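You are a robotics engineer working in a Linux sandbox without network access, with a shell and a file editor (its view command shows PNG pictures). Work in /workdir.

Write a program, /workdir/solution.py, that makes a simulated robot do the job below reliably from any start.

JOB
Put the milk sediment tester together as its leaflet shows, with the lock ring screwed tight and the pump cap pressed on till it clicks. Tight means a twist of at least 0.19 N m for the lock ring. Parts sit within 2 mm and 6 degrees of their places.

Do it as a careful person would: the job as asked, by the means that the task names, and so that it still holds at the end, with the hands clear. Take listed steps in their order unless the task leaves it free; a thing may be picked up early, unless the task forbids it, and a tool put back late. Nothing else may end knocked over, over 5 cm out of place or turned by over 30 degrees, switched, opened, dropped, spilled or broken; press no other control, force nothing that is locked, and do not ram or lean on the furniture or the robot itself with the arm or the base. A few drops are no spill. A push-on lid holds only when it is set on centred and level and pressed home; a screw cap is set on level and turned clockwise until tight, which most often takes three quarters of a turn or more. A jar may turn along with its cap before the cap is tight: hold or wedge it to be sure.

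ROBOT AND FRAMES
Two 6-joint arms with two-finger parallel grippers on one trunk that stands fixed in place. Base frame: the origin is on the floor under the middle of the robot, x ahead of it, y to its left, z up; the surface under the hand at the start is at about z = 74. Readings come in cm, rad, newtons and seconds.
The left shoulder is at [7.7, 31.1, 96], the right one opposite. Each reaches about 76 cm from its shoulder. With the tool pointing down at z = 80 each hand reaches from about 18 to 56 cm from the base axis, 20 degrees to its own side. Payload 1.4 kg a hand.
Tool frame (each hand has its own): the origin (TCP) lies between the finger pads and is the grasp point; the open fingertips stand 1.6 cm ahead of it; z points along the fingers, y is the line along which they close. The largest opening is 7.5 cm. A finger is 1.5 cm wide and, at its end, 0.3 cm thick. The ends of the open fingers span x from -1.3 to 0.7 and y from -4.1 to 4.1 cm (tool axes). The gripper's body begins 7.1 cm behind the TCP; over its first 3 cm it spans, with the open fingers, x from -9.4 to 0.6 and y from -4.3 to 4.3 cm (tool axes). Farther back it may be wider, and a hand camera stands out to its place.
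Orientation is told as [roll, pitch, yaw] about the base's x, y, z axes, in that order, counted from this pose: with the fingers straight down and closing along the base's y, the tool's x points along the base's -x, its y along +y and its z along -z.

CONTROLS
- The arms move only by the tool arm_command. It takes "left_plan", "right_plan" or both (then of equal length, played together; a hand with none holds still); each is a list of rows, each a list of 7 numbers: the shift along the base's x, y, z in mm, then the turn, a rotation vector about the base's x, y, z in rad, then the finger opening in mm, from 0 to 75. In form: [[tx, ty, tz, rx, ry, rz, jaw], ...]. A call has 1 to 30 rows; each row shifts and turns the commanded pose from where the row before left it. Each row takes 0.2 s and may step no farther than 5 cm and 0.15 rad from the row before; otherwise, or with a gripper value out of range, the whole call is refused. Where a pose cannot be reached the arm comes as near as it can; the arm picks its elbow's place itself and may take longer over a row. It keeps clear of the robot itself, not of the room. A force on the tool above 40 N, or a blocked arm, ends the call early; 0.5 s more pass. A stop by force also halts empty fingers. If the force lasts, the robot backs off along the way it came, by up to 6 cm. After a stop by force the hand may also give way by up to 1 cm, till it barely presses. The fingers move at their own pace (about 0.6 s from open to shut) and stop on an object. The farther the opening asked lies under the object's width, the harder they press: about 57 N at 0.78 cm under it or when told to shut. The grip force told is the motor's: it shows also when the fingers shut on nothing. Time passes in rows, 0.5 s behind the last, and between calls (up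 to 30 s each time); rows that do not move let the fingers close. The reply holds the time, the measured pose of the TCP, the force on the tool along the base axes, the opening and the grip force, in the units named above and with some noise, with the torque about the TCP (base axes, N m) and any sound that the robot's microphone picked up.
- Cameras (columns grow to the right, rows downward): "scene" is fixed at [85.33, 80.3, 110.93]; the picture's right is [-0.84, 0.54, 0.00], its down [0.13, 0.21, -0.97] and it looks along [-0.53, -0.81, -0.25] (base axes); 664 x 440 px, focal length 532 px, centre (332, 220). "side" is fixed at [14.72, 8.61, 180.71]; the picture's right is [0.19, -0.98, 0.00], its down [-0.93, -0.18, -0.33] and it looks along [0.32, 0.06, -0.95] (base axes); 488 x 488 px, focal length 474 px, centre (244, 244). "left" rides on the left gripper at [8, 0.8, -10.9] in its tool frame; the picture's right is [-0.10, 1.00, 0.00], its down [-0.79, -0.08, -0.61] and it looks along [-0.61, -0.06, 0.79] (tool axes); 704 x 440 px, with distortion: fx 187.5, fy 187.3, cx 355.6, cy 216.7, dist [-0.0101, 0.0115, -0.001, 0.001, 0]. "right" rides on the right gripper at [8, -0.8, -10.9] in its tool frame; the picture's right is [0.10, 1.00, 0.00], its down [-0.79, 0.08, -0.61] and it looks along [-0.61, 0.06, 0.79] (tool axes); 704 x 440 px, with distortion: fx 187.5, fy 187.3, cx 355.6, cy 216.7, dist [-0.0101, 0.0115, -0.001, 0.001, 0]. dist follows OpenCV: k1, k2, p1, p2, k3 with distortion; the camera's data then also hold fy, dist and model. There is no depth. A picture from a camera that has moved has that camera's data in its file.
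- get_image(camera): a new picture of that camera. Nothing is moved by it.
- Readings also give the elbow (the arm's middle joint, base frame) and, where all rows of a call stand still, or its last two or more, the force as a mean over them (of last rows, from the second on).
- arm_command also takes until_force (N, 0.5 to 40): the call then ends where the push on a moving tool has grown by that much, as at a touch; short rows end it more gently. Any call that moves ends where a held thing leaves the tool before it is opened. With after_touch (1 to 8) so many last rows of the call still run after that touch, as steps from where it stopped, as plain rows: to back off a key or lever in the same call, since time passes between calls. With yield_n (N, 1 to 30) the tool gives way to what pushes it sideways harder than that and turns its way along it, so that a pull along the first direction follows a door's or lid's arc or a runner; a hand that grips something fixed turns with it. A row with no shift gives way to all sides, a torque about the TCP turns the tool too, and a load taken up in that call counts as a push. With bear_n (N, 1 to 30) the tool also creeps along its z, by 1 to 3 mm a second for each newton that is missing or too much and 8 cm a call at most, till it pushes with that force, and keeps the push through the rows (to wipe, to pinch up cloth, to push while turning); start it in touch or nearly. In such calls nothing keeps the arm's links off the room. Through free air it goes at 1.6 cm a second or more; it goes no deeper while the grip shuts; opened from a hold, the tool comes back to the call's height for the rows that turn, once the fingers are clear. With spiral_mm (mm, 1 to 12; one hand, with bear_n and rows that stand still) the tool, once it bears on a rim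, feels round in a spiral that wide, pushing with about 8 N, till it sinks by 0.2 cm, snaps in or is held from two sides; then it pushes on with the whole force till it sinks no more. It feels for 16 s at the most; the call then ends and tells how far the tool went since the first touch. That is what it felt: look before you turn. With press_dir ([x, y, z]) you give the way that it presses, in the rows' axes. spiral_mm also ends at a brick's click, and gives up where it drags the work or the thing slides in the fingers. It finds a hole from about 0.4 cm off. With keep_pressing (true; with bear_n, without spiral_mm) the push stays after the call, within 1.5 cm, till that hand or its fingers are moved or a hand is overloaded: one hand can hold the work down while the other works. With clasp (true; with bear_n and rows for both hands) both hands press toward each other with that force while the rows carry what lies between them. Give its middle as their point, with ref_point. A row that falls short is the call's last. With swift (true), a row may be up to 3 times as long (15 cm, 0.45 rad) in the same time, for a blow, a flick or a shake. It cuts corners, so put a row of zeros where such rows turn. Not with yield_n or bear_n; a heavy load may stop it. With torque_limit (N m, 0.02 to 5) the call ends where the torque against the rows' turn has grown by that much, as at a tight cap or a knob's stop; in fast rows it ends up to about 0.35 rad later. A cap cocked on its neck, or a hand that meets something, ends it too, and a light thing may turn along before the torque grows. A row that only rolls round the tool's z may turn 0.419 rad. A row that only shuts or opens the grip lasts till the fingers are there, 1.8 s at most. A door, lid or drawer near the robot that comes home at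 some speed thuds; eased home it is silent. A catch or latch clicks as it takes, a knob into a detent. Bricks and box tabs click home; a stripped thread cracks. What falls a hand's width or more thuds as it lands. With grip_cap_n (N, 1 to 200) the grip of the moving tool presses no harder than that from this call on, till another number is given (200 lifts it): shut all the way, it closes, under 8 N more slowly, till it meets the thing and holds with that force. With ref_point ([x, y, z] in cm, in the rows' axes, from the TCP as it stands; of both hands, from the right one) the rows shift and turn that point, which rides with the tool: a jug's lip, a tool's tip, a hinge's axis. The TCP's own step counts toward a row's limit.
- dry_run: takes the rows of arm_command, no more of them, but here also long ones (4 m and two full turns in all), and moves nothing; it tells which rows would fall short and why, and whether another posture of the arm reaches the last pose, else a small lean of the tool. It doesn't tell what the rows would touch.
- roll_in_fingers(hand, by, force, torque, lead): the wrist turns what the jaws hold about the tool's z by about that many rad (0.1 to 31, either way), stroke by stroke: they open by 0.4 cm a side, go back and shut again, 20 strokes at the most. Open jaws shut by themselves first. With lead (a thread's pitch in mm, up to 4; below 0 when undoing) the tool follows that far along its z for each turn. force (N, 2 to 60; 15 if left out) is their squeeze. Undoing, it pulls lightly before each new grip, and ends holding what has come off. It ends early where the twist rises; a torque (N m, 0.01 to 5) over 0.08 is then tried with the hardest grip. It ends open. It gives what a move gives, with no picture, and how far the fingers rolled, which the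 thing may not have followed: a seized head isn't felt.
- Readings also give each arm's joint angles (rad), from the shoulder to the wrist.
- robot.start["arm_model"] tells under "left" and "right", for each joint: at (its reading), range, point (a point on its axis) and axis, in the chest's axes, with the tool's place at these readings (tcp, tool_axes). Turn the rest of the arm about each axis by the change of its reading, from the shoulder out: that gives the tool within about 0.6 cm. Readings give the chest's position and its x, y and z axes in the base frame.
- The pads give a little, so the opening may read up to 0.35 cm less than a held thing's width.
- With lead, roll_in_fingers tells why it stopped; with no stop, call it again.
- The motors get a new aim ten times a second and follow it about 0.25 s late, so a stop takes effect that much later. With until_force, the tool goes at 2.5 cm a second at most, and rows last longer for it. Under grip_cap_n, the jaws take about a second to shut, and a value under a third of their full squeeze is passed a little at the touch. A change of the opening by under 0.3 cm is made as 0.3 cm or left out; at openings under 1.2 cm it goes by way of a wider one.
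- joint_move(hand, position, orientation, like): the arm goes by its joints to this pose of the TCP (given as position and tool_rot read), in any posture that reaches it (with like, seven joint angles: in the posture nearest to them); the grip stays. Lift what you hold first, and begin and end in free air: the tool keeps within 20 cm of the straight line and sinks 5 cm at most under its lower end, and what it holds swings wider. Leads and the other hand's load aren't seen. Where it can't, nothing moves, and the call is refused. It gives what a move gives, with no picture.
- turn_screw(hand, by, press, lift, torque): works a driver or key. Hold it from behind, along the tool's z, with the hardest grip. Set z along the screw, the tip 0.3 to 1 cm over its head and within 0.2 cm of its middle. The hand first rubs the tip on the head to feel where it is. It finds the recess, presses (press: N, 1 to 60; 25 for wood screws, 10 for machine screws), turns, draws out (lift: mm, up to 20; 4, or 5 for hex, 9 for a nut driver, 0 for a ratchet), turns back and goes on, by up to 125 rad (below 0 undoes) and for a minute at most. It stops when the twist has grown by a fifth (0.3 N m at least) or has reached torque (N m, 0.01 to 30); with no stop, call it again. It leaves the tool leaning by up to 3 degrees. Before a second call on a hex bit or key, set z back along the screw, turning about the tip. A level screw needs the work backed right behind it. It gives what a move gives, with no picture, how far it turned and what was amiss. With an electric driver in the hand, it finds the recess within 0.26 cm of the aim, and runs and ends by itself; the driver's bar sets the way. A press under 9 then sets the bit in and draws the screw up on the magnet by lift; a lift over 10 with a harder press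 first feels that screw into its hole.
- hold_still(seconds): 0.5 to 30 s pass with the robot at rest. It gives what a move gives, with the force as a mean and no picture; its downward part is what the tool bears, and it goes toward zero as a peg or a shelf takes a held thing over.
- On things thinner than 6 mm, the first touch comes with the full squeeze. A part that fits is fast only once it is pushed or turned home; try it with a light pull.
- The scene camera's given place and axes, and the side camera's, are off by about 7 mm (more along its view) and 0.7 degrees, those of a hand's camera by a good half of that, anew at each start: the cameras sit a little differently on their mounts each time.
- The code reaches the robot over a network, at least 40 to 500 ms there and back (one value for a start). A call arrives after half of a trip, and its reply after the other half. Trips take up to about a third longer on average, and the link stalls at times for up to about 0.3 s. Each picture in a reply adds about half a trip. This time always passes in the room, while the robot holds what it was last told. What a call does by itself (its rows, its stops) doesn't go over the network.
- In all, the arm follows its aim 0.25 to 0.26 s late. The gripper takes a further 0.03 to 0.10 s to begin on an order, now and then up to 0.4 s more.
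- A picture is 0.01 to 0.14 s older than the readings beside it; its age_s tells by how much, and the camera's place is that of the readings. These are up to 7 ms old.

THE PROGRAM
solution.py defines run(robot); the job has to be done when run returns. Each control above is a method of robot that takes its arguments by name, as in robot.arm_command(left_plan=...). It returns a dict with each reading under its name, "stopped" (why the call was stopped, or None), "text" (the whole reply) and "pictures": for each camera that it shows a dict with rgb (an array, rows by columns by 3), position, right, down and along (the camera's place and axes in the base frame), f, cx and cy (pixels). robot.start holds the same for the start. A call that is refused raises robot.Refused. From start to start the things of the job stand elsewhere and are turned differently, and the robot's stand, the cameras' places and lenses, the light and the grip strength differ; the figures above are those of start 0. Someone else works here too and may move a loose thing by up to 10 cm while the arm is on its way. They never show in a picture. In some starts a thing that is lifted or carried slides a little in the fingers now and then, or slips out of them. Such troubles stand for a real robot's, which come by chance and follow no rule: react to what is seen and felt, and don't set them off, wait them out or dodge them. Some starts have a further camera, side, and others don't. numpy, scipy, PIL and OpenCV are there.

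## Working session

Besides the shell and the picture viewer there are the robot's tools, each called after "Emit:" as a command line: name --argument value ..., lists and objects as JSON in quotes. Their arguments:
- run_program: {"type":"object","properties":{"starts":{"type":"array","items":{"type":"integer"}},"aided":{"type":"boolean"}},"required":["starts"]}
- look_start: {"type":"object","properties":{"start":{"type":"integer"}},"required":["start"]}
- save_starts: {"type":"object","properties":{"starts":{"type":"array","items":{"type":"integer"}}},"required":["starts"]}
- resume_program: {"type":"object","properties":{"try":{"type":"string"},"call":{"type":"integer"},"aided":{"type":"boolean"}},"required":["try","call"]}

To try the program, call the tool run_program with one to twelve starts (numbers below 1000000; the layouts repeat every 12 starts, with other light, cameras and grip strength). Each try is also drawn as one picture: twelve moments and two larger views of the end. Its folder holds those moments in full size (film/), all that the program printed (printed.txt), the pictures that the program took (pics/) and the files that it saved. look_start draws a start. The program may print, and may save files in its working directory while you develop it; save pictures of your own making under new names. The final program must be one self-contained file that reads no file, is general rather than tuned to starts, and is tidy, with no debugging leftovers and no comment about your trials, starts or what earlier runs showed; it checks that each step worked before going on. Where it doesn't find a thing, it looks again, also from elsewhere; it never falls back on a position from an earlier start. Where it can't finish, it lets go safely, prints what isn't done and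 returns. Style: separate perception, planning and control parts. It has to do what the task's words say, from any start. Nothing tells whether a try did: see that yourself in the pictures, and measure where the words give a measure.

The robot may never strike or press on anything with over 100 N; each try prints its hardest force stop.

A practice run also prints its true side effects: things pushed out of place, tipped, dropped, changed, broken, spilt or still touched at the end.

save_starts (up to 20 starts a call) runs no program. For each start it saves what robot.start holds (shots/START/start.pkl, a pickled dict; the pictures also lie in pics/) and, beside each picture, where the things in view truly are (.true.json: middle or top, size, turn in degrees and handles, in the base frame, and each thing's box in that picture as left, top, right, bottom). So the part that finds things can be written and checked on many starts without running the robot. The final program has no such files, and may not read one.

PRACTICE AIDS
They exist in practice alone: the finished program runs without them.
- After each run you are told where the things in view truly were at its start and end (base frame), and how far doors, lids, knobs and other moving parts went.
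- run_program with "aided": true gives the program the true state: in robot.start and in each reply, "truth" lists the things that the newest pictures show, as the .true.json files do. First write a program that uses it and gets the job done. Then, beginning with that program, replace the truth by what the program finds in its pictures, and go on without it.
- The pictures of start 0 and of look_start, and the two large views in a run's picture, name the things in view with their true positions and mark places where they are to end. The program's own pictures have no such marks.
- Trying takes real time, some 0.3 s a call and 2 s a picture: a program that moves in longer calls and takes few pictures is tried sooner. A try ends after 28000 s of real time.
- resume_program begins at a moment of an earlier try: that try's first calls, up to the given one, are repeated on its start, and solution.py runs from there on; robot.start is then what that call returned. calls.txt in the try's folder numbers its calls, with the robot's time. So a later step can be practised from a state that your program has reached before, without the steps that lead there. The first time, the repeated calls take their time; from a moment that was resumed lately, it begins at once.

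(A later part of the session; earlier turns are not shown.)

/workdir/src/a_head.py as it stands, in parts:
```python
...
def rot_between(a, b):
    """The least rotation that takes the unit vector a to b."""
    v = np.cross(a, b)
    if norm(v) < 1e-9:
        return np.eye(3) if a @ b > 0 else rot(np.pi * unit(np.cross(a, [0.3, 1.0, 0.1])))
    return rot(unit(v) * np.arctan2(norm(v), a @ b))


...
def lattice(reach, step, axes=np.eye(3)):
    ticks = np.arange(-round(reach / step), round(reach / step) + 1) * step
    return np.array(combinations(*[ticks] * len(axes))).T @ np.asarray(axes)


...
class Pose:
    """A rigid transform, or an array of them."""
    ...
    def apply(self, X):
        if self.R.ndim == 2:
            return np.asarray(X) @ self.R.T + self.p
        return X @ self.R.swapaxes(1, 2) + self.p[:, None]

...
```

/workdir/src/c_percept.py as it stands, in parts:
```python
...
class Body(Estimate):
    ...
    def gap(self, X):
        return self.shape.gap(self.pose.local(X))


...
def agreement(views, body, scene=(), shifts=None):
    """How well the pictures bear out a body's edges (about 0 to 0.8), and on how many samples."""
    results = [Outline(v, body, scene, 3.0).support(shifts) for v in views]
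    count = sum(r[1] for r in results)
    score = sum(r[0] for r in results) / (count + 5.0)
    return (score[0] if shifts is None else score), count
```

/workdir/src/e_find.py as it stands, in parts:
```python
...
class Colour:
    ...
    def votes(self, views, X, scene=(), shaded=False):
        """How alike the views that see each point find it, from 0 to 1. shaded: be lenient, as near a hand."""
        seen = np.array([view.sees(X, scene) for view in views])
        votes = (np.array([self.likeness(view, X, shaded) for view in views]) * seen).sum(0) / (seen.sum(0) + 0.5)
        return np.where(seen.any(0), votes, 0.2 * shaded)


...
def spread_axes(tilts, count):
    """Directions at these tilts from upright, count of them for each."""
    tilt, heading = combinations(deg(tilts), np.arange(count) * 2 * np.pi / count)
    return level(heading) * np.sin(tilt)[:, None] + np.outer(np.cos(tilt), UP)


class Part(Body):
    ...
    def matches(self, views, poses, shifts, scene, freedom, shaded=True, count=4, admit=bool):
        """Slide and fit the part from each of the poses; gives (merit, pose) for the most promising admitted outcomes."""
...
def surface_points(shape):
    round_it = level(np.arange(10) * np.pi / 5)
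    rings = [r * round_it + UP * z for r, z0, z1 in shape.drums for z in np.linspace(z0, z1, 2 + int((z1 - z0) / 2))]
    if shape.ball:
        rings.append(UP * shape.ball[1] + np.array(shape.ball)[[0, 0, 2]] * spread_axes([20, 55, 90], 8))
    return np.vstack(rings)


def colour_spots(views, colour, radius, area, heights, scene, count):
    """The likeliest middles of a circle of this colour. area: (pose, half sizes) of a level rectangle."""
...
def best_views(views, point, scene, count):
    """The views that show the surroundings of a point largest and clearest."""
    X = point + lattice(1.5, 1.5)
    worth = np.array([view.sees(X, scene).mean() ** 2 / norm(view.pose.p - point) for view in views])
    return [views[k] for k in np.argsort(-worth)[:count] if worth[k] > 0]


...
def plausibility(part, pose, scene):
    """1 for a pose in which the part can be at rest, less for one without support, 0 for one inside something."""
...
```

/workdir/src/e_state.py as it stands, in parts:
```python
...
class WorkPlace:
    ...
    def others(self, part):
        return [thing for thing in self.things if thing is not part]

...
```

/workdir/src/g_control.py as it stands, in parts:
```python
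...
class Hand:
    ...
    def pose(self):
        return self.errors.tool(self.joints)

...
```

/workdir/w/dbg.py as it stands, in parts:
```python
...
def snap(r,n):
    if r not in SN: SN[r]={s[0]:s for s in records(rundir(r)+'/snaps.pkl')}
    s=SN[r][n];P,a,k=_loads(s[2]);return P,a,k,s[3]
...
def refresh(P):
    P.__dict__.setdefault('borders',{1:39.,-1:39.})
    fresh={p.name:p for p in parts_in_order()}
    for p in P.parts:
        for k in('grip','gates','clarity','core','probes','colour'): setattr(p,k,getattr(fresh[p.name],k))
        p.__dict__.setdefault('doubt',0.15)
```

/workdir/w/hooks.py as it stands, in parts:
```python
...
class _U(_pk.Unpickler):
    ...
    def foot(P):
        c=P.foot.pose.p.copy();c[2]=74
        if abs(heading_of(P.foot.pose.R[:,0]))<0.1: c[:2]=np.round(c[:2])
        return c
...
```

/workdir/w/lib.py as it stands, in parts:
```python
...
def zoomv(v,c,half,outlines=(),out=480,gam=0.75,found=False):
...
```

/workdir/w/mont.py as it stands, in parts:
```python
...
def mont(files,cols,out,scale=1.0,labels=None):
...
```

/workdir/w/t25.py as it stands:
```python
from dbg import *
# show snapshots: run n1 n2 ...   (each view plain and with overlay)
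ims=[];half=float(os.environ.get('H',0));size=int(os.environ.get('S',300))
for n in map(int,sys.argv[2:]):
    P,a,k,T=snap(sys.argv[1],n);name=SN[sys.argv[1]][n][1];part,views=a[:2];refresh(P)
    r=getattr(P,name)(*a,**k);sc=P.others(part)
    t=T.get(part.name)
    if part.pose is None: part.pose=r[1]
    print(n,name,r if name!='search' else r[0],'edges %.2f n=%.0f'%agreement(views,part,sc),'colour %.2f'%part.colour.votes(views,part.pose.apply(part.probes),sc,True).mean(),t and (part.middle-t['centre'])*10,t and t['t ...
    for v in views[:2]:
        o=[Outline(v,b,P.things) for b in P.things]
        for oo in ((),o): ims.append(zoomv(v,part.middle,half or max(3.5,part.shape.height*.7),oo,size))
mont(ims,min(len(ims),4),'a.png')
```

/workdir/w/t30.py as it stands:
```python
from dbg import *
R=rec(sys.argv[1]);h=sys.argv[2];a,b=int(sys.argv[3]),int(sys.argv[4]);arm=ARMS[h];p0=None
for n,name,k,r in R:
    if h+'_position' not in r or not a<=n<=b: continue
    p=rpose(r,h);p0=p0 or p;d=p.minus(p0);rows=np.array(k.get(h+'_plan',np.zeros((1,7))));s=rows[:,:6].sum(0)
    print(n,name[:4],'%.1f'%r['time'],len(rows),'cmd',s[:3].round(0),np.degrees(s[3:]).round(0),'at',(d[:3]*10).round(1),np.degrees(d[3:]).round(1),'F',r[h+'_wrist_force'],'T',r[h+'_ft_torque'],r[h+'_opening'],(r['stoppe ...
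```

```bash
cd /workdir; cut -c1-150 runs/046_start226/log.txt | grep -v "held \(sieve\|seal\)\|checkpoint" | sed -n 8,200p | sed -E 's/ +/ /g' | head -150
```

```text
[53 129s] #8 search sieve disc 14 1.08 [48.66 13.73 76.05] est-true [-0.1 -0.4 -0.2] tilt 49/49
[61 161s] #9 search tester barrel 14 1.03 [62.48 13.68 74.06] est-true [-3.6 -2.8 0.6] tilt 1/0
[61 161s] PLAN drain insert cost 0.0 left hd -49 tilt 29 stage None
[67 179s] #10 track drain insert True 1.38 est-true [ 0.3 -0.2 0.4] tilt 0/0
[70 183s] #11 track drain insert True 1.31 est-true [ 0.8 -0.6 0.5] tilt 0/0
[73 187s] #12 track drain insert True 1.09 est-true [ 1.2 -1.1 0.7] tilt 0/0
[75 192s] shut left 4.45
[77 194s] #13 held drain 0.90 off [-193.4 72.1 -30.5] tilt 0.9/0 est-true [ 0.9 -0.2 0.7] tilt 1/0 in hand [0.99 0.01 2.64]
[78 198s] STOP stopped in row 7 (left hand): the held thing left the tool; the commanded pose is now the 
[78 198s] drain insert: it slipped out of the fingers
[91 225s] #14 held drain 0.00 off [-3.2 -0.6 -3.2] tilt 8.8/169 true off [-96. 78. -54.5] in hand [0.99 0.01 2.64]
[99 249s] #15 search drain insert 4 0.86 [42.17 7.66 73.93] est-true [-2.2 -1.8 -4.2] tilt 2/169
[107 272s] #16 search drain insert 6 0.94 [42.35 8.02 73.94] est-true [-0.9 1.8 -4.1] tilt 3/169
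[107 272s] PLAN drain insert cost 0.0 right hd 49 tilt 33 stage None
[112 285s] #17 track drain insert True 0.82 est-true [-2.2 -1.7 -3.5] tilt 0/169
[116 291s] #18 track drain insert True 0.58 est-true [-1.7 -1.8 -3.5] tilt 0/169
[121 298s] #19 track drain insert False 0.21 est-true [-1.7 -1.8 -3.5] tilt 0/169
[123 303s] drain insert: it is no longer where it was seen
[133 330s] #20 search drain insert 2 1.45 [42.36 7.57 76.75] est-true [-0.4 -0.2 1.2] tilt 170/169
[133 330s] PLAN drain insert cost 8.2 left hd -69 tilt 47 stage [37.19 3.12 76.24]
[139 351s] #21 track drain insert True 0.99 est-true [ 0.1 -1.6 -0.2] tilt 169/169
[143 358s] #22 track drain insert True 0.79 est-true [-0.8 0.2 0.6] tilt 169/169
[147 364s] #23 track drain insert True 0.70 est-true [-0.3 -1.2 0.3] tilt 169/169
[149 369s] shut left 4.38
[151 371s] #24 held drain 1.10 off [-98.2 75.3 -6.5] tilt 165.6/169 est-true [-0.6 -2. -1. ] tilt 166/169 in hand [-0.96 -0.03 0.64]
[155 381s] #25 held drain 1.16 off [-148.2 29.3 -3.9] tilt 94.4/93 est-true [-0.8 0.9 -0.1] tilt 94/93 in hand [-0.94 -0.01 0.45]
[157 384s] #26 held drain 1.23 off [-147.2 29.7 -25.1] tilt 94.1/93 est-true [-0.8 0.4 -0.3] tilt 94/93 in hand [-0.92 -0. 0.41]
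[162 393s] PLAN drain insert cost 3.4 left hd 50 tilt 26 stage None
[169 408s] #27 track drain insert False -0.00 est-true [25.9 36. 11.8] tilt 94/0
[171 413s] drain insert: it is no longer where it was seen
[180 438s] #28 search drain insert 2 1.52 [35.26 0.23 73.94] est-true [-0.4 -0.6 -0.1] tilt 1/0
[180 438s] PLAN drain insert cost 0.0 right hd 42 tilt 30 stage None
[185 448s] #29 track drain insert True 1.17 est-true [ 1.1 -0.1 0.4] tilt 0/0
[189 454s] #30 track drain insert True 1.11 est-true [1.2 0.2 0.3] tilt 0/0
[193 460s] #31 track drain insert True 1.02 est-true [1.7 1.1 0. ] tilt 0/0
[198 466s] #32 track drain insert True 1.05 est-true [1.5 0.9 0.1] tilt 0/0
[200 471s] shut right 4.45
[202 473s] #33 held drain 1.06 off [-168.1 2.4 -36.2] tilt 0.2/1 est-true [ 2. 2.2 -1. ] tilt 0/1 in hand [0.97 0.03 2.82]
[210 484s] #34 held drain 0.89 off [-2.4 -2.1 37.5] tilt 2.0/1 true off [-2. -2. 37.5] in hand [1.13 0.05 2.55]
[213 489s] #35 held drain 0.94 off [ 1.5 0.1 38.3] tilt 2.0/1 true off [ 2. 0. 37.5] in hand [1.14 0.05 2.54]
[221 499s] #36 held drain 0.99 off [ 0.5 -0. 15.5] tilt 1.6/1 true off [ 0. 0. 15.5] in hand [1.15 0.02 2.54]
[235 518s] #37 held drain 1.14 off [0.2 0.3 2. ] tilt 1.7/1 true off [0. 0. 1.5] in hand [1.14 0.06 2.55]
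[242 528s] #38 held drain 1.16 off [0.3 0.3 0.1] tilt 1.7/0 true off [ 0. 1. -0.5] in hand [1.14 0.06 2.55]
[242 528s] PLAN sieve disc cost 3.2 right hd -198 tilt 30 stage None
[248 545s] #39 track sieve disc True 0.83 est-true [-0. -0. -0.9] tilt 50/49
[252 551s] #40 track sieve disc True 0.79 est-true [ 0.2 -0.1 -0.5] tilt 49/49
[256 557s] #41 track sieve disc True 0.90 est-true [ 0.1 0.1 -0.7] tilt 49/49
[258 562s] shut right 3.48
[267 580s] top merit 0.97
[401 747s] PLAN seal ring cost 0.0 left hd -0 tilt 30 stage None
[407 762s] #62 track seal ring True 1.14 est-true [1.7 0.2 0.1] tilt 0/0
[410 766s] #63 track seal ring True 1.16 est-true [ 1.8 -0.1 0. ] tilt 0/0
[413 771s] #64 track seal ring True 1.12 est-true [ 1.9 -0. 0.2] tilt 0/0
[415 776s] shut left 4.38
[425 796s] top merit 1.01
[448 825s] PLAN filter pad cost 0.6 right hd 49 tilt 28 stage None
[454 840s] #70 track filter pad True 1.08 est-true [ 0.3 -0.5 0. ] tilt 0/0
[457 845s] #71 track filter pad True 0.97 est-true [ 1.3 -0.7 0.1] tilt 0/0
[470 863s] #72 track filter pad True 0.72 est-true [ 0.7 -0.3 -0.1] tilt 0/0
[472 870s] shut right 1.15
[472 870s] filter pad: the fingers missed it
[488 911s] #73 search filter pad 2 1.16 [44.36 12.93 75.82] est-true [-0.4 -0.4 0.8] tilt 38/37
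[488 911s] PLAN filter pad cost 1.2 left hd -39 tilt 5 stage None
[494 930s] #74 track filter pad True 1.05 est-true [-0.5 -0.7 -0.2] tilt 38/37
[497 935s] #75 track filter pad True 1.07 est-true [-0.6 -0.8 -0. ] tilt 38/37
[507 949s] #76 track filter pad True 0.96 est-true [-0.4 -1. -0.3] tilt 38/37
[509 956s] shut left 0.0
[509 956s] filter pad: the fingers missed it
[522 984s] #77 search filter pad 2 1.16 [44.45 12.7 75.68] est-true [ 0.4 -0.7 -0.6] tilt 35/34
[522 984s] PLAN filter pad cost 1.4 left hd -10 tilt 17 stage None
[528 1004s] #78 track filter pad True 1.06 est-true [-0.1 -0.3 -0.9] tilt 35/34
[531 1008s] #79 track filter pad True 1.06 est-true [-0.3 -0.2 -1.1] tilt 35/34
[537 1017s] #80 track filter pad True 0.94 est-true [-0.4 -0.4 -0.7] tilt 35/34
[539 1022s] shut left 3.33
[541 1024s] #81 held filter 0.80 off [-76.4 128.5 -44.2] tilt 35.7/35 est-true [-1.4 -0.3 0.1] tilt 36/35 in hand [0.56 0. 1.73]
[547 1037s] top merit 1.05
[549 1037s] #82 held filter 0.74 off [ 1.3 -1.9 38. ] tilt 0.6/2 true off [ 0. -1. 38.] in hand [ 0.54 -0.02 1.79]
[556 1047s] #83 held filter 0.82 off [-0.8 -0.8 13.2] tilt 1.0/2 true off [-1. 0. 13.] in hand [ 0.55 -0.01 1.76]
[561 1054s] #84 held filter 0.85 off [-0.8 -0.7 8.8] tilt 1.1/2 true off [-1. 0. 8.] in hand [ 0.51 -0.03 1.82]
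[568 1063s] #85 held filter 1.08 off [-0.6 -0.9 0.1] tilt 0.4/0 true off [-1. 0. 0.] in hand [ 0.51 -0.03 1.82]
[568 1063s] PLAN tester barrel cost 0.0 left hd -30 tilt 45 stage None
[575 1083s] #86 track tester barrel True 1.14 est-true [ 0.3 -1.4 -0.5] tilt 0/0
[578 1088s] #87 track tester barrel True 1.02 est-true [-0.2 -1.1 -0.2] tilt 0/0
[587 1101s] #88 track tester barrel True 1.08 est-true [ 0.2 -1.3 -0.4] tilt 0/0
[589 1106s] shut left 3.7
[591 1109s] #89 held tester 1.18 off [104.4 138.6 -69.1] tilt 1.1/1 est-true [ 0.4 -0.3 -0.4] tilt 1/1 in hand [4.71 0.02 5.85]
[592 1113s] STOP stopped in row 8 (left hand): the held thing left the tool; the commanded pose is now the 
[592 1113s] tester barrel: it slipped out of the fingers
[607 1144s] #90 held tester 0.41 off [-2.1 -0.2 -2.1] tilt 12.1/92 true off [ 158. 91. -120.] in hand [4.71 0.02 5.85]
[615 1172s] #91 search tester barrel 4 0.55 [71.38 9.9 76.3 ] 
[623 1225s] #92 search tester barrel 6 0.72 [ 47.64 -49.71 77. ] est-true [-198.4 -637.6 2.9] tilt 97/92
[627 1266s] #93 search tester barrel 7 0.46 [ 38.47 -54.66 73.99] 
[631 1305s] #94 search tester barrel 8 0.44 [67.32 10.11 76.15] 
[639 1357s] #95 search tester barrel 10 0.48 [68.19 9.57 76.27] 
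[647 1411s] #96 search tester barrel 12 0.48 [68.19 9.57 76.27] 
[655 1461s] #97 search tester barrel 14 0.82 [39.26 48.11 73.9 ] est-true [-286. 388.8 27.9] tilt 2/92
[663 1513s] #98 search tester barrel 14 0.62 [39.16 43.63 73.98] est-true [-286.5 345.1 28.8] tilt 0/92
[671 1567s] #99 search tester barrel 14 0.69 [39.13 43.85 74.18] est-true [-286.9 341.2 30.4] tilt 7/92
[671 1567s] tester barrel: there is no way to take hold of it
[679 1620s] #100 search tester barrel 2 0.61 [42.86 44.44 77.67] 
[687 1668s] #101 search tester barrel 4 0.59 [39.06 43.5 74.04] 
[695 1718s] #102 search tester barrel 6 0.67 [39.07 43.53 74.02] est-true [-288. 344. 29.2] tilt 1/92
[695 1718s] PLAN tester barrel cost 0.9 left hd 47 tilt 46 stage None
[701 1763s] #103 track tester barrel True 0.68 est-true [-295.7 335.8 28.8] tilt 0/92
[704 1767s] #104 track tester barrel False 0.31 est-true [-295.7 335.8 28.8] tilt 0/92
[706 1772s] tester barrel: it is no longer where it was seen
[715 1793s] #105 search tester barrel 2 0.69 [39.1 43.27 74.11] 
[723 1832s] #106 search tester barrel 4 0.80 [39.13 43.33 83.91] est-true [-286.8 342.5 28.1] tilt 180/92
[731 1883s] #107 search tester barrel 6 0.88 [39.14 43.35 83.89] est-true [-286.7 342.7 27.9] tilt 180/92
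[731 1883s] PLAN tester barrel cost 6.6 left hd 59 tilt 66 stage [37.35 21.05 76.25]
[737 1916s] #108 track tester barrel True 0.46 est-true [-289.4 336.5 28.4] tilt 180/92
[741 1922s] #109 track tester barrel False 0.07 est-true [-289.4 336.5 28.4] tilt 180/92
[743 1927s] tester barrel: it is no longer where it was seen
[753 1951s] #110 search tester barrel 2 0.90 [39.34 44.23 73.95] est-true [-285.3 348.1 28.4] tilt 4/92
[761 1975s] #111 search tester barrel 4 0.89 [40.38 47.61 74.42] est-true [-281. 360.6 26.3] tilt 31/92
[761 1975s] PLAN tester barrel cost 1.6 left hd -75 tilt 22 stage None
[767 2019s] #112 track tester barrel False 0.08 est-true [-281. 360.6 26.3] tilt 31/92
[769 2024s] tester barrel: it is no longer where it was seen
[778 2049s] #113 search tester barrel 2 0.85 [39.09 43.44 74.04] est-true [-288.1 342.9 29.4] tilt 1/92
[786 2075s] #114 search tester barrel 4 0.87 [39.18 44.22 74.03] est-true [-287.1 344.5 28.8] tilt 8/92
[786 2075s] PLAN tester barrel cost 1.0 left hd 20 tilt 49 stage None
[792 2119s] #115 track tester barrel False 0.36 est-true [-287.1 344.5 28.8] tilt 8/92
[794 2123s] tester barrel: it is no longer where it was seen
[803 2144s] #116 search tester barrel 2 0.88 [39.15 43.49 83.93] est-true [-286.4 343.6 28.3] tilt 180/92
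[811 2173s] #117 search tester barrel 4 0.87 [39.1 43.53 83.99] est-true [-287.3 344.3 28.9] tilt 180/92
[811 2173s] PLAN tester barrel cost 6.9 left hd 87 tilt 66 stage [37.35 21.05 76.25]
[817 2203s] #118 track tester barrel False 0.30 est-true [-287.3 344.3 28.9] tilt 180/92
[819 2208s] tester barrel: it is no longer where it was seen
[829 2232s] #119 search tester barrel 2 0.85 [39.44 44.2 73.89] est-true [-285. 348.2 27.8] tilt 4/92
[837 2255s] #120 search tester barrel 4 0.83 [39.09 43.61 83.97] est-true [-287. 344.8 28.7] tilt 180/92
[845 2309s] #121 search tester barrel 6 0.89 [39.16 43.66 73.95] est-true [-287.2 345.6 28.5] tilt 1/92
[845 2309s] PLAN tester barrel cost 1.5 left hd 80 tilt 35 stage None
[851 2328s] #122 track tester barrel True 0.67 est-true [-286.5 341.6 28.9] tilt 0/92
[854 2333s] #123 track tester barrel True 0.52 est-true [-287.3 338.6 28.8] tilt 0/92
[857 2337s] #124 track tester barrel True 0.50 est-true [-288.7 336.5 28.3] tilt 0/92
[862 2343s] #125 track tester barrel True 0.66 est-true [-285.3 339.2 28.2] tilt 0/92
[868 2351s] #126 track tester barrel True 0.66 est-true [-285.4 338.8 28.3] tilt 0/92
[870 2355s] shut left 4.0
[872 2358s] #127 held tester 0.71 off [-128.3 446.3 -65.2] tilt 10.6/92 est-true [-288.6 346. 53.6] tilt 11/92 in hand [ 2.29 -0.07 7.15]
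[873 2362s] STOP stopped in row 10 (left hand): the held thing left the tool; the commanded pose is now the
[873 2362s] tester barrel: it slipped out of the fingers
[886 2389s] #128 search tester barrel 2 0.79 [68.49 7.88 74.2 ] est-true [ 6.9 -11.6 31. ] tilt 1/92
[894 2437s] #129 search tester barrel 4 0.72 [ 41.73 -33.77 74.05] est-true [-259.5 -435. 29.1] tilt 7/92
[902 2490s] #130 search tester barrel 6 0.60 [47.04 26.24 74.02] 
[910 2540s] #131 search tester barrel 8 0.53 [ 39.52 -51.93 73.97] 
[914 2580s] #132 search tester barrel 9 0.56 [47.68 27.02 75.15] 
[922 2632s] #133 search tester barrel 11 0.53 [46.37 26.81 74. ] 
[930 2682s] #134 search tester barrel 13 0.51 [47.41 26.82 75.38] 
[938 2735s] #135 search tester barrel 14 0.50 [47.6 26.45 75.27] 
[946 2791s] #136 search tester barrel 14 0.56 [47.55 26.73 75.36] 
```

```bash
cd /workdir/w; export OMP_NUM_THREADS=1 OPENBLAS_NUM_THREADS=1; cat t62.py; cat > t71.py <<'E'
from dbg import *
# views of a snapshot zoomed at the true place of the part
r,n=sys.argv[1],int(sys.argv[2]);P,a,k,T=snap(r,n);part,views=a[:2];t=T[part.name];print(t)
c=np.array(t['centre']);ims=[]
for v in best_views(views,c,[],6): ims.append(zoomv(v,c,float(os.environ.get('H',9)),(),400))
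mont(ims,3,'a.png')
E
python t71.py 046_start226 96
```

```text
from dbg import *
import dbg
R=sys.argv[1]
for n in map(int,sys.argv[2:]):
    P,a,k,T=snap(R,n);part,views=a[:2];refresh(P)
    f=Part.matches;rows=[]
    def g(s,near,poses,shifts,scene,*a,**k):
        r=f(s,near,poses,shifts,scene,*a,**k)
        if r:
            m,p=max(r,key=lambda x:x[0]*plausibility(s,x[1],scene));print('  %.2f pl %.2f'%(m,plausibility(s,p,scene)),p.p,'tilt %.0f'%np.degrees(angle_between(p.axis,UP)),len(poses),len(shifts),np.round([norm(v.pose.p-p.p) for v in near]),np.round([s.merits([v],[Body(s.shape,p)],scene)[0] for v in near],2))
        return r
    Part.matches=g;t=time.time();m,pose=P.search(part,views);Part.matches=f
    print(n,m,pose and pose.p,T[part.name]['centre'],'%.0fs'%(time.time()-t))
{'name': 'tester barrel', 'centre': [67.8, 9.1, 76.1], 'size': [4.5, 4.5, 10.0], 'yaw': 101.0, 'tilt': 92, 'foot_top_z': [72.8, 79.4]}
```

View /workdir/w/a.png

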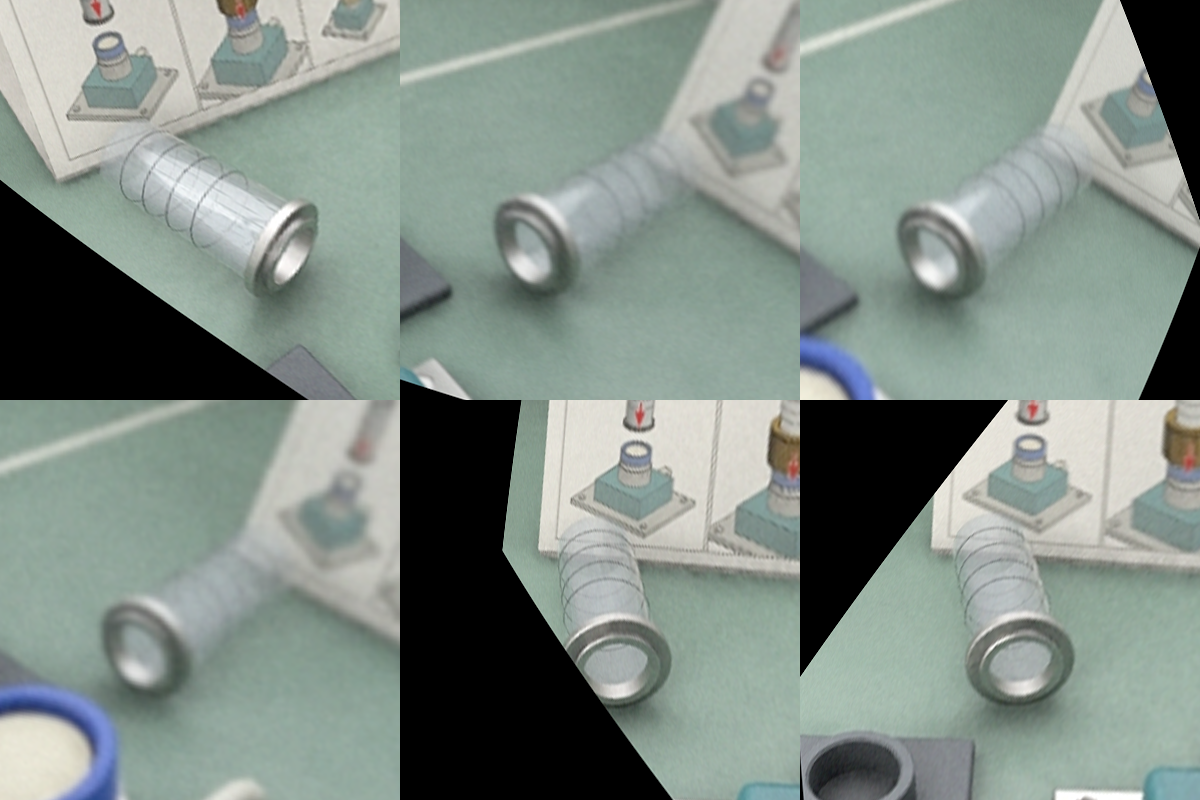

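```bash
cd /workdir/w; export OMP_NUM_THREADS=1 OPENBLAS_NUM_THREADS=1; grep -l "tester barrel.*/\(8[0-9]\|9[0-9]\)$" ../runs/0[34]*/log.txt; grep -h "search tester.*/\(8[0-9]\|9[0-9]\)$" ../runs/0[34]*/log.txt | grep -v "\-28[0-9]\." | head; cat > t72.py <<'E'
from dbg import *
r=sys.argv[1]
for n in map(int,sys.argv[2:]):
    P,a,k,T=snap(r,n);part,views=a[:2];refresh(P);t=T[part.name];c=np.array(t['centre'])
    scene=[*P.others(part),P.leaflet];near=best_views(views,c,scene,6)
    poses=[Pose(c-5*ax,rot_between(UP,ax)) for ax in spread_axes([92],48)]
    m,p=max(part.matches(near,poses,lattice(.3,.15),scene,(.5,.1),False,6),key=first);b=Body(part.shape,p)
    print(n,'merit %.2f'%m,p.p,p.axis,'plaus',plausibility(part,p,scene),'colour %.2f'%part.colour.votes(near,p.apply(part.probes),scene).mean(),'tube colour',part.colour.votes(near,p.apply(np.outer(np.arange(1,10),UP)),scene),'agree',agreement(near,b,scene),'leaflet gap',P.leaflet.gap(p.apply(surface_points(part.shape))).min())
    area=P.foot.pose@Pose((-2,0,0)),(20,56)
    print(np.array(colour_spots(views,part.colour,part.core[0],area,BENCH+np.array([.5,2.5,5.2,9.6]),scene,10)))
E
python t72.py 046_start226 91 96; grep -n "def agreement" -A14 ../src/c_percept.py; grep -n "class Outline" -A62 ../src/c_percept.py
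```

```text
../runs/046_start226/log.txt
[623 1225s] #92 search tester barrel 6 0.72 [ 47.64 -49.71  77.  ]  est-true [-198.4 -637.6    2.9] tilt 97/92
[886 2389s] #128 search tester barrel 2 0.79 [68.49  7.88 74.2 ]  est-true [  6.9 -11.6  31. ] tilt 1/92
[894 2437s] #129 search tester barrel 4 0.72 [ 41.73 -33.77  74.05]  est-true [-259.5 -435.    29.1] tilt 7/92
[978 3011s] #140 search tester barrel 14 0.65 [ 40.16 -49.85  74.38]  est-true [-276.1 -610.5   28.2] tilt 25/92
[986 3075s] #142 search tester barrel 2 0.85 [70.13 15.75 74.48]  est-true [25.6 81.6 31.4] tilt 18/92
[995 3122s] #143 search tester barrel 4 0.76 [47.2  27.01 73.93]  est-true [-205.9  177.9   28.3] tilt 1/92
[1003 3172s] #144 search tester barrel 6 0.63 [ 39.6  -50.03  83.4 ]  est-true [-257.5 -596.1   29.6] tilt 150/92
[1007 3213s] #145 search tester barrel 7 0.63 [ 36.77 -50.95  74.08]  est-true [-314.7 -595.7   29.4] tilt 7/92
[1027 3357s] #148 search tester barrel 12 0.76 [46.69 24.38 76.83]  est-true [-212.5  202.4    1.5] tilt 97/92
[1045 3430s] #150 search tester barrel 2 0.87 [ 44.46 -33.51  73.9 ]  est-true [-233.3 -426.2   28. ] tilt 0/92
91 merit 0.62 [62.87  8.12 76.15] [ 0.99  0.16 -0.04] plaus 1.0 colour 0.16 tube colour [0.57 0.08 0.57 0.76 0.78 0.79 0.82 0.82 0.74] agree (np.float64(0.2866410943995708), np.float64(780.3999999999999)) leaflet gap 1.056091802050588
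[[ 67.73   8.75  76.5 ]
 [ 70.13  10.85  74.5 ]
 [ 57.63  56.17  83.6 ]
 [ 37.9  -51.49  74.5 ]
 [ 39.41 -46.39  76.5 ]
 [ 47.5  -51.21  74.5 ]
 [ 44.83 -39.2   79.2 ]
 [ 46.01 -46.4   76.5 ]
 [ 65.03   8.46  76.5 ]
 [ 41.83 -39.49  79.2 ]]
96 merit 0.52 [62.76  7.76 76.37] [ 0.97  0.24 -0.03] plaus 1.0 colour 0.20 tube colour [0.53 0.12 0.55 0.76 0.77 0.74 0.79 0.81 0.85] agree (np.float64(0.21178207084458694), np.float64(1478.2999999999997)) leaflet gap 1.4275442521505477
[[ 67.73   8.75  76.5 ]
 [ 38.5  -51.49  74.5 ]
 [ 47.8  -51.21  74.5 ]
 [ 70.13  10.85  74.5 ]
 [ 70.06 -25.15  76.5 ]
 [ 38.49 -55.99  76.5 ]
 [ 70.22  54.35  76.5 ]
 [ 46.89 -56.    76.5 ]
 [ 70.06 -22.45  76.5 ]
 [ 70.22  51.65  76.5 ]]
228:def agreement(views, body, scene=(), shifts=None):
229-    """How well the pictures bear out a body's edges (about 0 to 0.8), and on how many samples."""
230-    results = [Outline(v, body, scene, 3.0).support(shifts) for v in views]
231-    count = sum(r[1] for r in results)
232-    score = sum(r[0] for r in results) / (count + 5.0)
233-    return (score[0] if shifts is None else score), count
117:class Outline:
118-    """The edges of a body that a view should show."""
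119-
120-    def __init__(self, view, body, scene=(), spacing=2.0):
121-        eye = body.pose.local(view.pose.p)
122-        rows = body.shape.edges(eye, spacing * view.pixel_size(body.pose.p))
123-        if len(rows):
124-            rows = rows[view.sees(body.pose.apply(rows[:, :3]), [b for b in scene if b is not body])]
125-        self.view, self.body = view, body
126-        self.points, self.tangents, self.kind, self.weight, self.label = rows[:, :3], rows[:, 3:6], *rows[:, 6:].T
127-
128-    def place(self):
129-        """The samples in the world, their pixels and their normals in the picture."""
130-        X = self.body.pose.apply(self.points)
131-        uv = self.view.project(X)
132-        t = unit(self.view.project(X + 0.01 * self.tangents @ self.body.pose.R.T) - uv)
133-        return X, uv, np.c_[t[:, 1], -t[:, 0]]
134-
135-    def support(self, shifts=None):
136-        """Sum of the picture's agreement with the samples, for each shift of the body, and its most."""
137-        shifts = np.zeros((1, 3)) if shifts is None else shifts
138-        if not len(self.points):
139-            return np.zeros(len(shifts)), 0.0
140-        X, _, n = self.place()
141-        field = self.view.sample(self.view.project(X + shifts[:, None]), self.view.field, cv2.INTER_LINEAR)
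142-        wanted = np.c_[n[:, 0] ** 2 - n[:, 1] ** 2, 2 * n[:, 0] * n[:, 1]] * self.weight[:, None]
143-        return (field * wanted).sum((1, 2)), self.weight.sum()
144-
145-    def cede(self, rival):
146-        """Give up the samples that fall on the edges of another outline."""
147-        if len(self.points) and len(rival.points):
148-            (_, uv, n), (_, rival_uv, rival_n) = self.place(), rival.place()
149-            across = n @ rival_uv.T - (n * uv).sum(1)[:, None]
150-            self.weight = self.weight * ~((cdist(uv, rival_uv) < 2.5) & (np.abs(across) < 1.1) & (np.abs(n @ rival_n.T) > 0.95)).any(1)
151-
152-    def search(self, reach):
153-        """Look across each sample, up to reach pixels, for the picture's edge."""
154-        _, uv, n = self.place()
155-        s = np.arange(-reach - 3.0, reach + 3.01, 0.5)
156-        along = np.c_[-n[:, 1], n[:, 0]]
157-        pixels = uv[:, None, None] + s[:, None, None] * n[:, None, None] + np.array([-1, 0, 1])[:, None] * along[:, None, None]
158-        profile = self.view.sample(pixels).mean(2)
159-        x = np.arange(-4, 5) * 0.5
160-        bell = np.exp(-x * x / (2 * 0.65 ** 2))
161-        slope = x * bell / (x * x * bell).sum()
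162-        trough = (x * x - (x * x * bell).sum() / bell.sum()) * bell
163-        windows = np.lib.stride_tricks.sliding_window_view(profile, 9, axis=1)
164-        response = np.where(self.kind[:, None] == DARK_LINE,
165-                            (windows.mean(2) @ (4 * trough / np.abs(trough).sum())).clip(min=0),
166-                            norm(windows @ slope, axis=2))
167-        s, before, here, after = s[5:-5], response[:, :-2], response[:, 1:-1], response[:, 2:]
168-        peak = (here >= before) & (here > after)
169-        merit = peak * np.sqrt(here) * np.exp(-0.5 * (s / (0.6 * reach + 0.3)) ** 2)
170-        i, k = np.arange(len(uv)), merit.argmax(1)
171-        bend = np.minimum(before[i, k] - 2 * here[i, k] + after[i, k], -1e-6)
172-        offset = s[k] + 0.25 * ((before[i, k] - after[i, k]) / bend).clip(-1, 1)
173-        strength = here[i, k] * peak[i, k]
174-        self.found = uv + offset[:, None] * n
175-        self.trust = self.weight * strength ** 2 / (strength ** 2 + 9.0 ** 2)
176-        self.scale = 0.3 * reach + 0.05
177-
178-    def misses(self):
179-        _, uv, n = self.place()
```

```bash
cd /workdir/w; export OMP_NUM_THREADS=1 OPENBLAS_NUM_THREADS=1; python t30.py 046_start226 right 455 473 | cut -c1-150; python t30.py 046_start226 left 496 510 | cut -c1-150; grep -B4 "fingers missed" ../runs/046_start23[07]/log.txt | cut -c1-140; S=300 H=3.2 python t25.py 046_start226 71 72 75 76
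```

```text
455 arm_ 843.3 8 cmd [  2.   8. -37.] [ 1. -3.  1.] at [0. 0. 0.] [0. 0. 0.] F [0.3, 0.6, 0.7] T [0.04, 0.01, -0.02] 4.8 
456 hold 844.6 1 cmd [0. 0. 0.] [0. 0. 0.] at [-0.1  0.  -0.1] [0. 0. 0.] F [0.3, 0.2, 1.0] T [0.0, 0.03, -0.01] 4.8 
458 arm_ 847.8 7 cmd [  5.   4. -25.] [-0. -1. -0.] at [  2.3   3.4 -27.1] [-0.5 -0.4 -0.1] F [-2.5, -4.5, 0.6] T [-0.05, 0.0, 0.04] 4.8 
459 arm_ 849.2 3 cmd [2. 1. 1.] [0. 0. 0.] at [  5.    5.7 -26.8] [-0.1 -0.7 -0.1] F [-1.8, -2.4, 0.7] T [0.01, 0.0, -0.03] 4.8 
460 arm_ 850.6 3 cmd [ 0. -2.  1.] [0. 0. 0.] at [  5.2   4.2 -27.5] [-0.3 -0.6 -0.2] F [2.3, 1.4, 0.3] T [0.0, 0.03, 0.01] 4.8 
461 arm_ 852.0 3 cmd [ 0. -1.  1.] [0. 0. 0.] at [  4.2   2.2 -29.1] [-0.5 -0.5 -0.2] F [2.3, 2.0, -1.1] T [0.05, 0.04, 0.01] 4.8 
462 arm_ 853.4 3 cmd [2. 0. 3.] [0. 0. 0.] at [  4.7   2.1 -27.9] [-0.6 -0.4 -0.1] F [-0.7, -1.0, -0.8] T [-0.01, 0.0, -0.02] 4.8 
463 arm_ 854.8 3 cmd [1. 0. 2.] [0. 0. 0.] at [  7.    4.4 -22.9] [-0.3 -0.6 -0.2] F [-0.9, -1.5, -1.6] T [0.04, 0.01, -0.03] 4.8 
464 arm_ 856.1 3 cmd [-0. -2. -2.] [0. 0. 0.] at [  5.7   1.8 -27. ] [-0.6 -0.5 -0.1] F [2.0, 2.2, -0.8] T [0.0, 0.01, -0.03] 4.8 
465 arm_ 857.6 3 cmd [1. 0. 1.] [0. 0. 0.] at [  6.    1.6 -27. ] [-0.6 -0.5 -0.1] F [-0.7, -0.3, -0.2] T [0.03, 0.0, -0.06] 4.8 
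466 arm_ 859.0 3 cmd [1. 0. 1.] [0. 0. 0.] at [  8.1   1.1 -25.1] [-0.5 -0.6 -0.2] F [-1.8, -1.5, -0.8] T [0.04, -0.04, -0.02] 4.8 
467 arm_ 860.4 3 cmd [-1.  1. -1.] [0. 0. 0.] at [  7.7   1.5 -25. ] [-0.5 -0.6 -0.1] F [-0.9, -0.7, 0.1] T [0.02, 0.02, -0.05] 4.8 
468 arm_ 861.8 3 cmd [-1.  1. -1.] [0. 0. 0.] at [  7.3   2.1 -25.1] [-0.5 -0.6 -0.1] F [-1.7, -1.8, -0.6] T [0.04, 0.0, -0.03] 4.8 
469 hold 863.1 1 cmd [0. 0. 0.] [0. 0. 0.] at [  7.3   2.1 -25. ] [-0.5 -0.6 -0.1] F [-1.6, -1.5, 0.0] T [0.03, -0.02, -0.03] 4.8 
471 arm_ 868.3 5 cmd [0. 0. 0.] [0. 0. 0.] at [ 12.1   0.4 -23.3] [-0.8 -1.6 -0.5] F [1.7, 0.1, 1.0] T [-0.04, 0.01, -0.01] 1.15 
472 hold 869.5 1 cmd [0. 0. 0.] [0. 0. 0.] at [ 12.1   0.4 -23.2] [-0.8 -1.6 -0.5] F [0.3, 0.1, -0.1] T [-0.06, -0.01, -0.02] 1.15 
473 arm_ 871.1 3 cmd [0. 0. 0.] [0. 0. 0.] at [ 10.8   1.4 -23.3] [-0.5 -1.2 -0.3] F [0.3, 1.1, -0.6] T [-0.05, -0.03, -0.01] 4.65 
496 hold 934.6 1 cmd [0. 0. 0.] [0. 0. 0.] at [0. 0. 0.] [0. 0. 0.] F [-1.4, 0.5, 1.0] T [-0.02, 0.04, 0.06] 4.83 
498 arm_ 937.6 7 cmd [ -3.  -1. -24.] [ 0. -0. -0.] at [ -2.5  -1.4 -23.8] [-0.1 -0.1 -0.3] F [0.7, 0.0, 1.8] T [-0.01, 0.01, 0.03] 4.83 
499 arm_ 939.0 3 cmd [-0. -0. -1.] [0. 0. 0.] at [ -3.3  -1.2 -25.2] [ 0.   0.  -0.3] F [0.4, 0.0, 0.6] T [0.01, 0.0, -0.01] 4.83 
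500 arm_ 940.4 3 cmd [ 0. -0.  1.] [0. 0. 0.] at [ -3.7  -1.  -25.8] [ 0.1  0.1 -0.3] F [-2.6, 1.3, -0.1] T [0.02, 0.01, -0.02] 4.83 
501 arm_ 941.8 3 cmd [ 1. -0.  1.] [0. 0. 0.] at [ -2.   -2.  -25.6] [-0.  -0.  -0.3] F [-2.9, 1.1, 0.6] T [0.02, -0.04, 0.01] 4.83 
502 arm_ 943.3 3 cmd [-1.  0.  1.] [0. 0. 0.] at [ -1.9  -2.1 -25.5] [-0.  -0.  -0.3] F [0.7, 0.0, -0.6] T [-0.04, -0.01, 0.0] 4.83 
503 arm_ 944.7 3 cmd [-1.  1.  1.] [0. 0. 0.] at [ -3.3  -1.5 -26.2] [ 0.1  0.2 -0.3] F [2.2, -0.2, -0.5] T [-0.01, -0.02, 0.01] 4.83 
504 arm_ 946.1 3 cmd [0. 0. 1.] [0. 0. 0.] at [ -4.2  -0.9 -26. ] [ 0.2  0.3 -0.3] F [0.0, -0.4, -1.2] T [0.0, -0.02, -0.01] 4.83 
505 arm_ 947.5 3 cmd [ 1. -0.  1.] [0. 0. 0.] at [ -3.5  -1.2 -24.3] [ 0.2  0.3 -0.3] F [0.3, 0.5, -0.5] T [-0.03, 0.01, -0.04] 4.83 
506 hold 948.8 1 cmd [0. 0. 0.] [0. 0. 0.] at [ -3.5  -1.3 -24.2] [ 0.2  0.3 -0.3] F [-1.2, 0.3, 0.3] T [-0.03, -0.05, -0.02] 4.83 
508 arm_ 954.1 5 cmd [0. 0. 0.] [0. 0. 0.] at [ -2.3  -2.5 -21. ] [ 0.1 -0.2 -0.4] F [2.0, -2.0, 0.5] T [0.05, 0.07, -0.03] 0.0 
509 hold 955.5 1 cmd [0. 0. 0.] [0. 0. 0.] at [ -2.3  -2.5 -21. ] [ 0.1 -0.2 -0.4] F [3.2, -0.6, 0.4] T [0.02, 0.05, -0.01] 0.0 
510 arm_ 957.3 3 cmd [0. 0. 0.] [0. 0. 0.] at [ -2.6  -3.1 -19.9] [ 0.2 -0.1 -0.4] F [0.6, -0.6, 0.6] T [-0.01, 0.01, -0.02] 4.58 
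../runs/046_start230/log.txt-[115 242s] #18 track sieve disc True 0.68  est-true [-2.5  0.2 -1. ] tilt 49/49
../runs/046_start230/log.txt-[118 246s] #19 track sieve disc True 0.81  est-true [-3.   0.3 -0.8] tilt 50/49
../runs/046_start230/log.txt-[131 263s] #20 track sieve disc True 0.92  est-true [-2.1  0.  -1.4] tilt 49/49
../runs/046_start230/log.txt-[133 270s] shut left 0.0
../runs/046_start230/log.txt:[133 270s] sieve disc: the fingers missed it
--
../runs/046_start237/log.txt-[304 521s] #45 track filter pad True 1.06  est-true [-1.8 -0.1  0. ] tilt 0/0
../runs/046_start237/log.txt-[309 528s] #46 track filter pad True 1.05  est-true [-1.  -0.2  0. ] tilt 0/0
../runs/046_start237/log.txt-[317 538s] #47 track filter pad True 0.83  est-true [-1.1  0.5 -0.1] tilt 0/0
../runs/046_start237/log.txt-[319 544s] shut right 0.0
../runs/046_start237/log.txt:[319 544s] filter pad: the fingers missed it
71 track True edges 0.78 n=52 colour 0.67 [ 1.32 -0.69  0.07] 0
72 track True edges 0.56 n=58 colour 0.67 [ 0.66 -0.33 -0.06] 0
75 track True edges 0.80 n=50 colour 0.66 [-0.56 -0.82 -0.04] 37
76 track True edges 0.73 n=55 colour 0.66 [-0.4  -1.04 -0.25] 37
```

View /workdir/w/a.png

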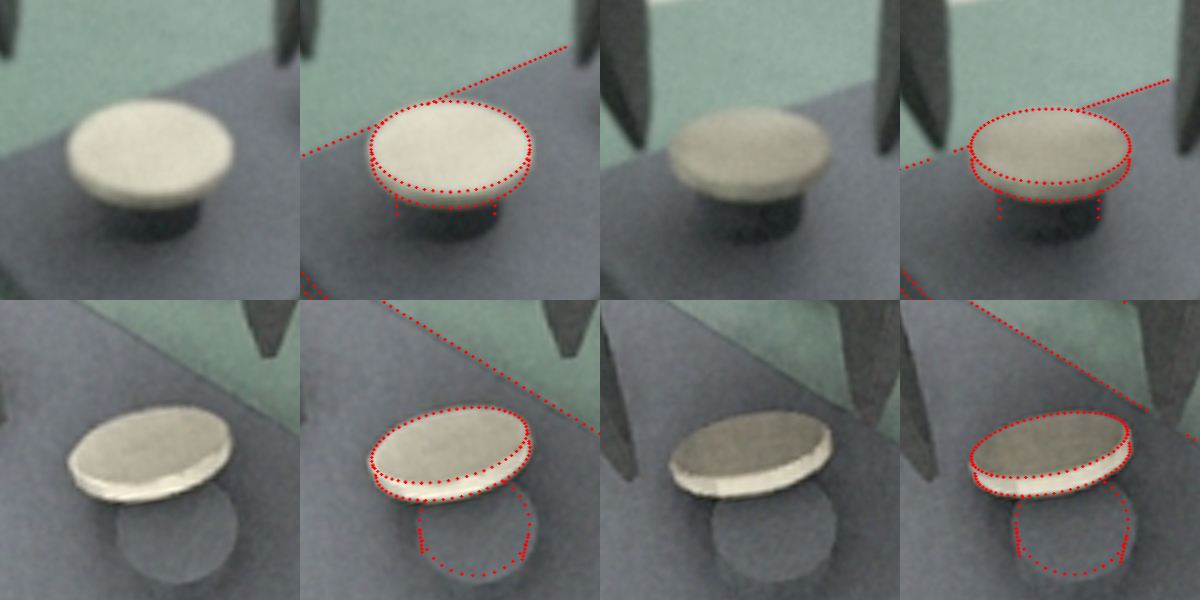

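```bash
cd /workdir/w; export OMP_NUM_THREADS=1 OPENBLAS_NUM_THREADS=1; sed -n 9,48p ../runs/046_start225/log.txt | cut -c1-150 | sed -E 's/ +/ /g'; python t30.py 046_start225 right 112 124 | cut -c1-170
```

```text
[54 135s] #8 search sieve disc 14 1.18 [49.32 13.97 76.24] est-true [-1.2 -0.4 0.4] tilt 4/0
[54 135s] ==== checkpoint drain
[62 170s] #9 search seal ring 14 0.65 [60.91 -6.05 74.11] 
[70 222s] #10 search seal ring 14 0.89 [61.13 -5.98 74.01] est-true [-2.6 -0.9 0.1] tilt 1/0
[70 222s] ==== checkpoint drain
[70 222s] PLAN drain insert cost 0.0 right hd 41 tilt 30 stage None
[76 236s] #11 track drain insert True 1.24 est-true [-1. -0.4 0.4] tilt 0/0
[79 241s] #12 track drain insert True 1.21 est-true [-0.6 0.3 0.2] tilt 0/0
[88 255s] #13 track drain insert True 1.12 est-true [-0.3 0.9 0.1] tilt 0/0
[90 260s] shut right 4.38
[92 262s] #14 held drain 0.89 off [-149.6 -22.1 -32.2] tilt 0.8/0 est-true [ 0.6 1.2 -1.1] tilt 1/0 in hand [1.08 0.04 3.01]
[100 274s] #15 held drain 0.82 off [ 0.2 0.1 39.2] tilt 0.8/1 true off [ 0. 1. 38.5] in hand [1.3 0.04 2.69]
[108 287s] #16 held drain 0.95 off [-0.1 -0. 14.5] tilt 0.9/1 true off [ 0. 0. 14.5] in hand [1.32 0.05 2.69]
[120 306s] STOP stopped in row 3 (right hand): the force on the tool passed its limit at 40 N (the reading
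[120 306s] drain insert: the right arm was stopped: stopped in row 3 (right hand): the force on the tool passed its limit at 40 N (the readings are fr
[120 306s] ==== checkpoint drain
[125 319s] #17 held drain 1.14 off [-138.9 -217.7 -23.9] tilt 5.2/5 est-true [ 1.2 -0.4 -0.9] tilt 5/5 in hand [1.06 0. 2.75]
[127 322s] #18 held drain 1.02 off [-137.1 -218.7 -48.5] tilt 6.1/6 est-true [ 0.9 0.7 -1.5] tilt 6/6 in hand [ 1.07 -0.01 2.75]
[132 331s] PLAN drain insert cost 0.2 left hd -65 tilt 42 stage None
[138 346s] #19 track drain insert False 0.01 est-true [ 0.9 -0.7 0.3] tilt 5/0
[140 351s] drain insert: it is no longer where it was seen
[140 351s] ==== checkpoint drain
[151 378s] #20 search drain insert 2 0.91 [ 37.17 -22.05 74.3 ] est-true [-2.2 -0.3 3.4] tilt 5/0
[151 378s] ==== checkpoint drain
[151 378s] PLAN drain insert cost 0.6 left hd -34 tilt 41 stage None
[157 411s] #21 track drain insert True 0.68 est-true [-0.9 -4.9 0.6] tilt 0/0
[160 416s] #22 track drain insert True 0.49 est-true [ 0.7 -8. 0.6] tilt 0/0
[165 424s] #23 track drain insert False 0.35 est-true [ 0.7 -8. 0.6] tilt 0/0
[167 429s] drain insert: it is no longer where it was seen
[167 429s] ==== checkpoint drain
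[177 456s] #24 search drain insert 2 0.94 [ 37.3 -22.02 74.15] est-true [-1.3 -0.3 2. ] tilt 3/0
[177 456s] ==== checkpoint drain
[177 456s] PLAN drain insert cost 0.8 right hd -16 tilt 27 stage None
[182 465s] #25 track drain insert True 1.22 est-true [-0.1 -1. 0.3] tilt 0/0
[185 470s] #26 track drain insert True 1.21 est-true [ 0.6 -0.8 0.2] tilt 0/0
[192 481s] #27 track drain insert True 1.20 est-true [ 0.7 -0.6 0.1] tilt 0/0
[198 489s] #28 track drain insert True 1.21 est-true [ 1.6 -0.7 0.2] tilt 0/0
[200 494s] shut right 4.46
[202 497s] #29 held drain 1.07 off [-150. -222.4 -33.8] tilt 1.6/2 est-true [ 1.4 -0.8 -0.8] tilt 2/2 in hand [0.59 0.03 2.96]
[210 511s] #30 held drain 0.78 off [ 0.4 -1.1 41.2] tilt 0.8/1 true off [-1. 0. 40.5] in hand [0.77 0.01 2.73]
112 arm_ 294.7 3 cmd [-0.  0. -2.] [0. 0. 0.] at [0. 0. 0.] [0. 0. 0.] F [0.3, -0.2, 0.6] T [-0.02, -0.01, -0.04] 4.38 
113 arm_ 296.2 3 cmd [-0.  0. -2.] [0. 0. 0.] at [-0.1  0.2 -0.2] [0. 0. 0.] F [-1.0, 1.1, 2.3] T [-0.01, -0.03, -0.03] 4.38 
114 arm_ 297.6 3 cmd [-0.  0. -2.] [0. 0. 0.] at [-0.2  0.4 -0.4] [0. 0. 0.] F [0.5, 0.3, 4.5] T [0.0, 0.01, 0.03] 4.38 
115 arm_ 299.1 3 cmd [-0.  0. -3.] [0. 0. 0.] at [ 0.3  0.4 -0.7] [0. 0. 0.] F [0.7, 0.2, 4.9] T [-0.05, 0.0, 0.01] 4.38 
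116 arm_ 300.5 3 cmd [-0.  0. -4.] [0. 0. 0.] at [-0.2  0.  -2.1] [0. 0. 0.] F [0.1, -0.5, 5.7] T [0.05, 0.0, 0.04] 4.38 
117 arm_ 302.0 3 cmd [ 0.  0. -2.] [0. 0. 0.] at [-0.9  0.2 -3. ] [-0.1  0.1 -0. ] F [-0.7, -0.6, 5.5] T [-0.01, 0.0, 0.02] 4.38 
118 arm_ 303.5 3 cmd [ 0.  0. -3.] [0. 0. 0.] at [-1.5  0.3 -4.4] [-0.1  0.1 -0. ] F [-0.4, -1.1, 5.7] T [-0.08, 0.02, -0.02] 4.38 
119 arm_ 305.0 3 cmd [ 1.  1. -3.] [0. 0. 0.] at [-2.2  0.2 -5.5] [-0.1  0.1 -0. ] F [-4.3, -2.6, 6.0] T [-0.07, 0.01, -0.02] 4.38 
120 arm_ 306.2 3 cmd [ 1.  1. -3.] [0. 0. 0.] at [-1.2 -0.4 -9.8] [-0.1  0.3 -0. ] F [-0.2, 0.4, 0.6] T [-0.01, 0.05, -0.05] 4.38 stopped in row 3 (right hand): the force
121 arm_ 308.7 8 cmd [-0. -0. 37.] [-0. -0.  0.] at [-2.2 -1.1 18.1] [-0.5  0.9  0. ] F [-0.3, 1.0, -1.0] T [0.05, -0.02, 0.01] 4.38 
122 arm_ 312.8 1 cmd [0. 0. 0.] [0. 0. 0.] at [-2.2 -1.1 18.3] [-0.5  0.9  0. ] F [1.2, 0.9, -0.4] T [0.03, -0.02, 0.0] 4.38 
123 arm_ 315.6 8 cmd [-59. -38.  69.] [-0.  0.  0.] at [-58.2 -37.3  91.9] [-0.3  0.5  0.1] F [2.0, 1.1, 0.5] T [0.03, -0.05, 0.01] 4.38 
124 arm_ 319.0 13 cmd [ -82. -185. -132.] [  0.  -1. -20.] at [-141.6 -222.7  -37.4] [ -0.4  -0.4 -19.8] F [2.2, 0.5, -0.6] T [0.0, 0.02, 0.0] 4.38 
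```

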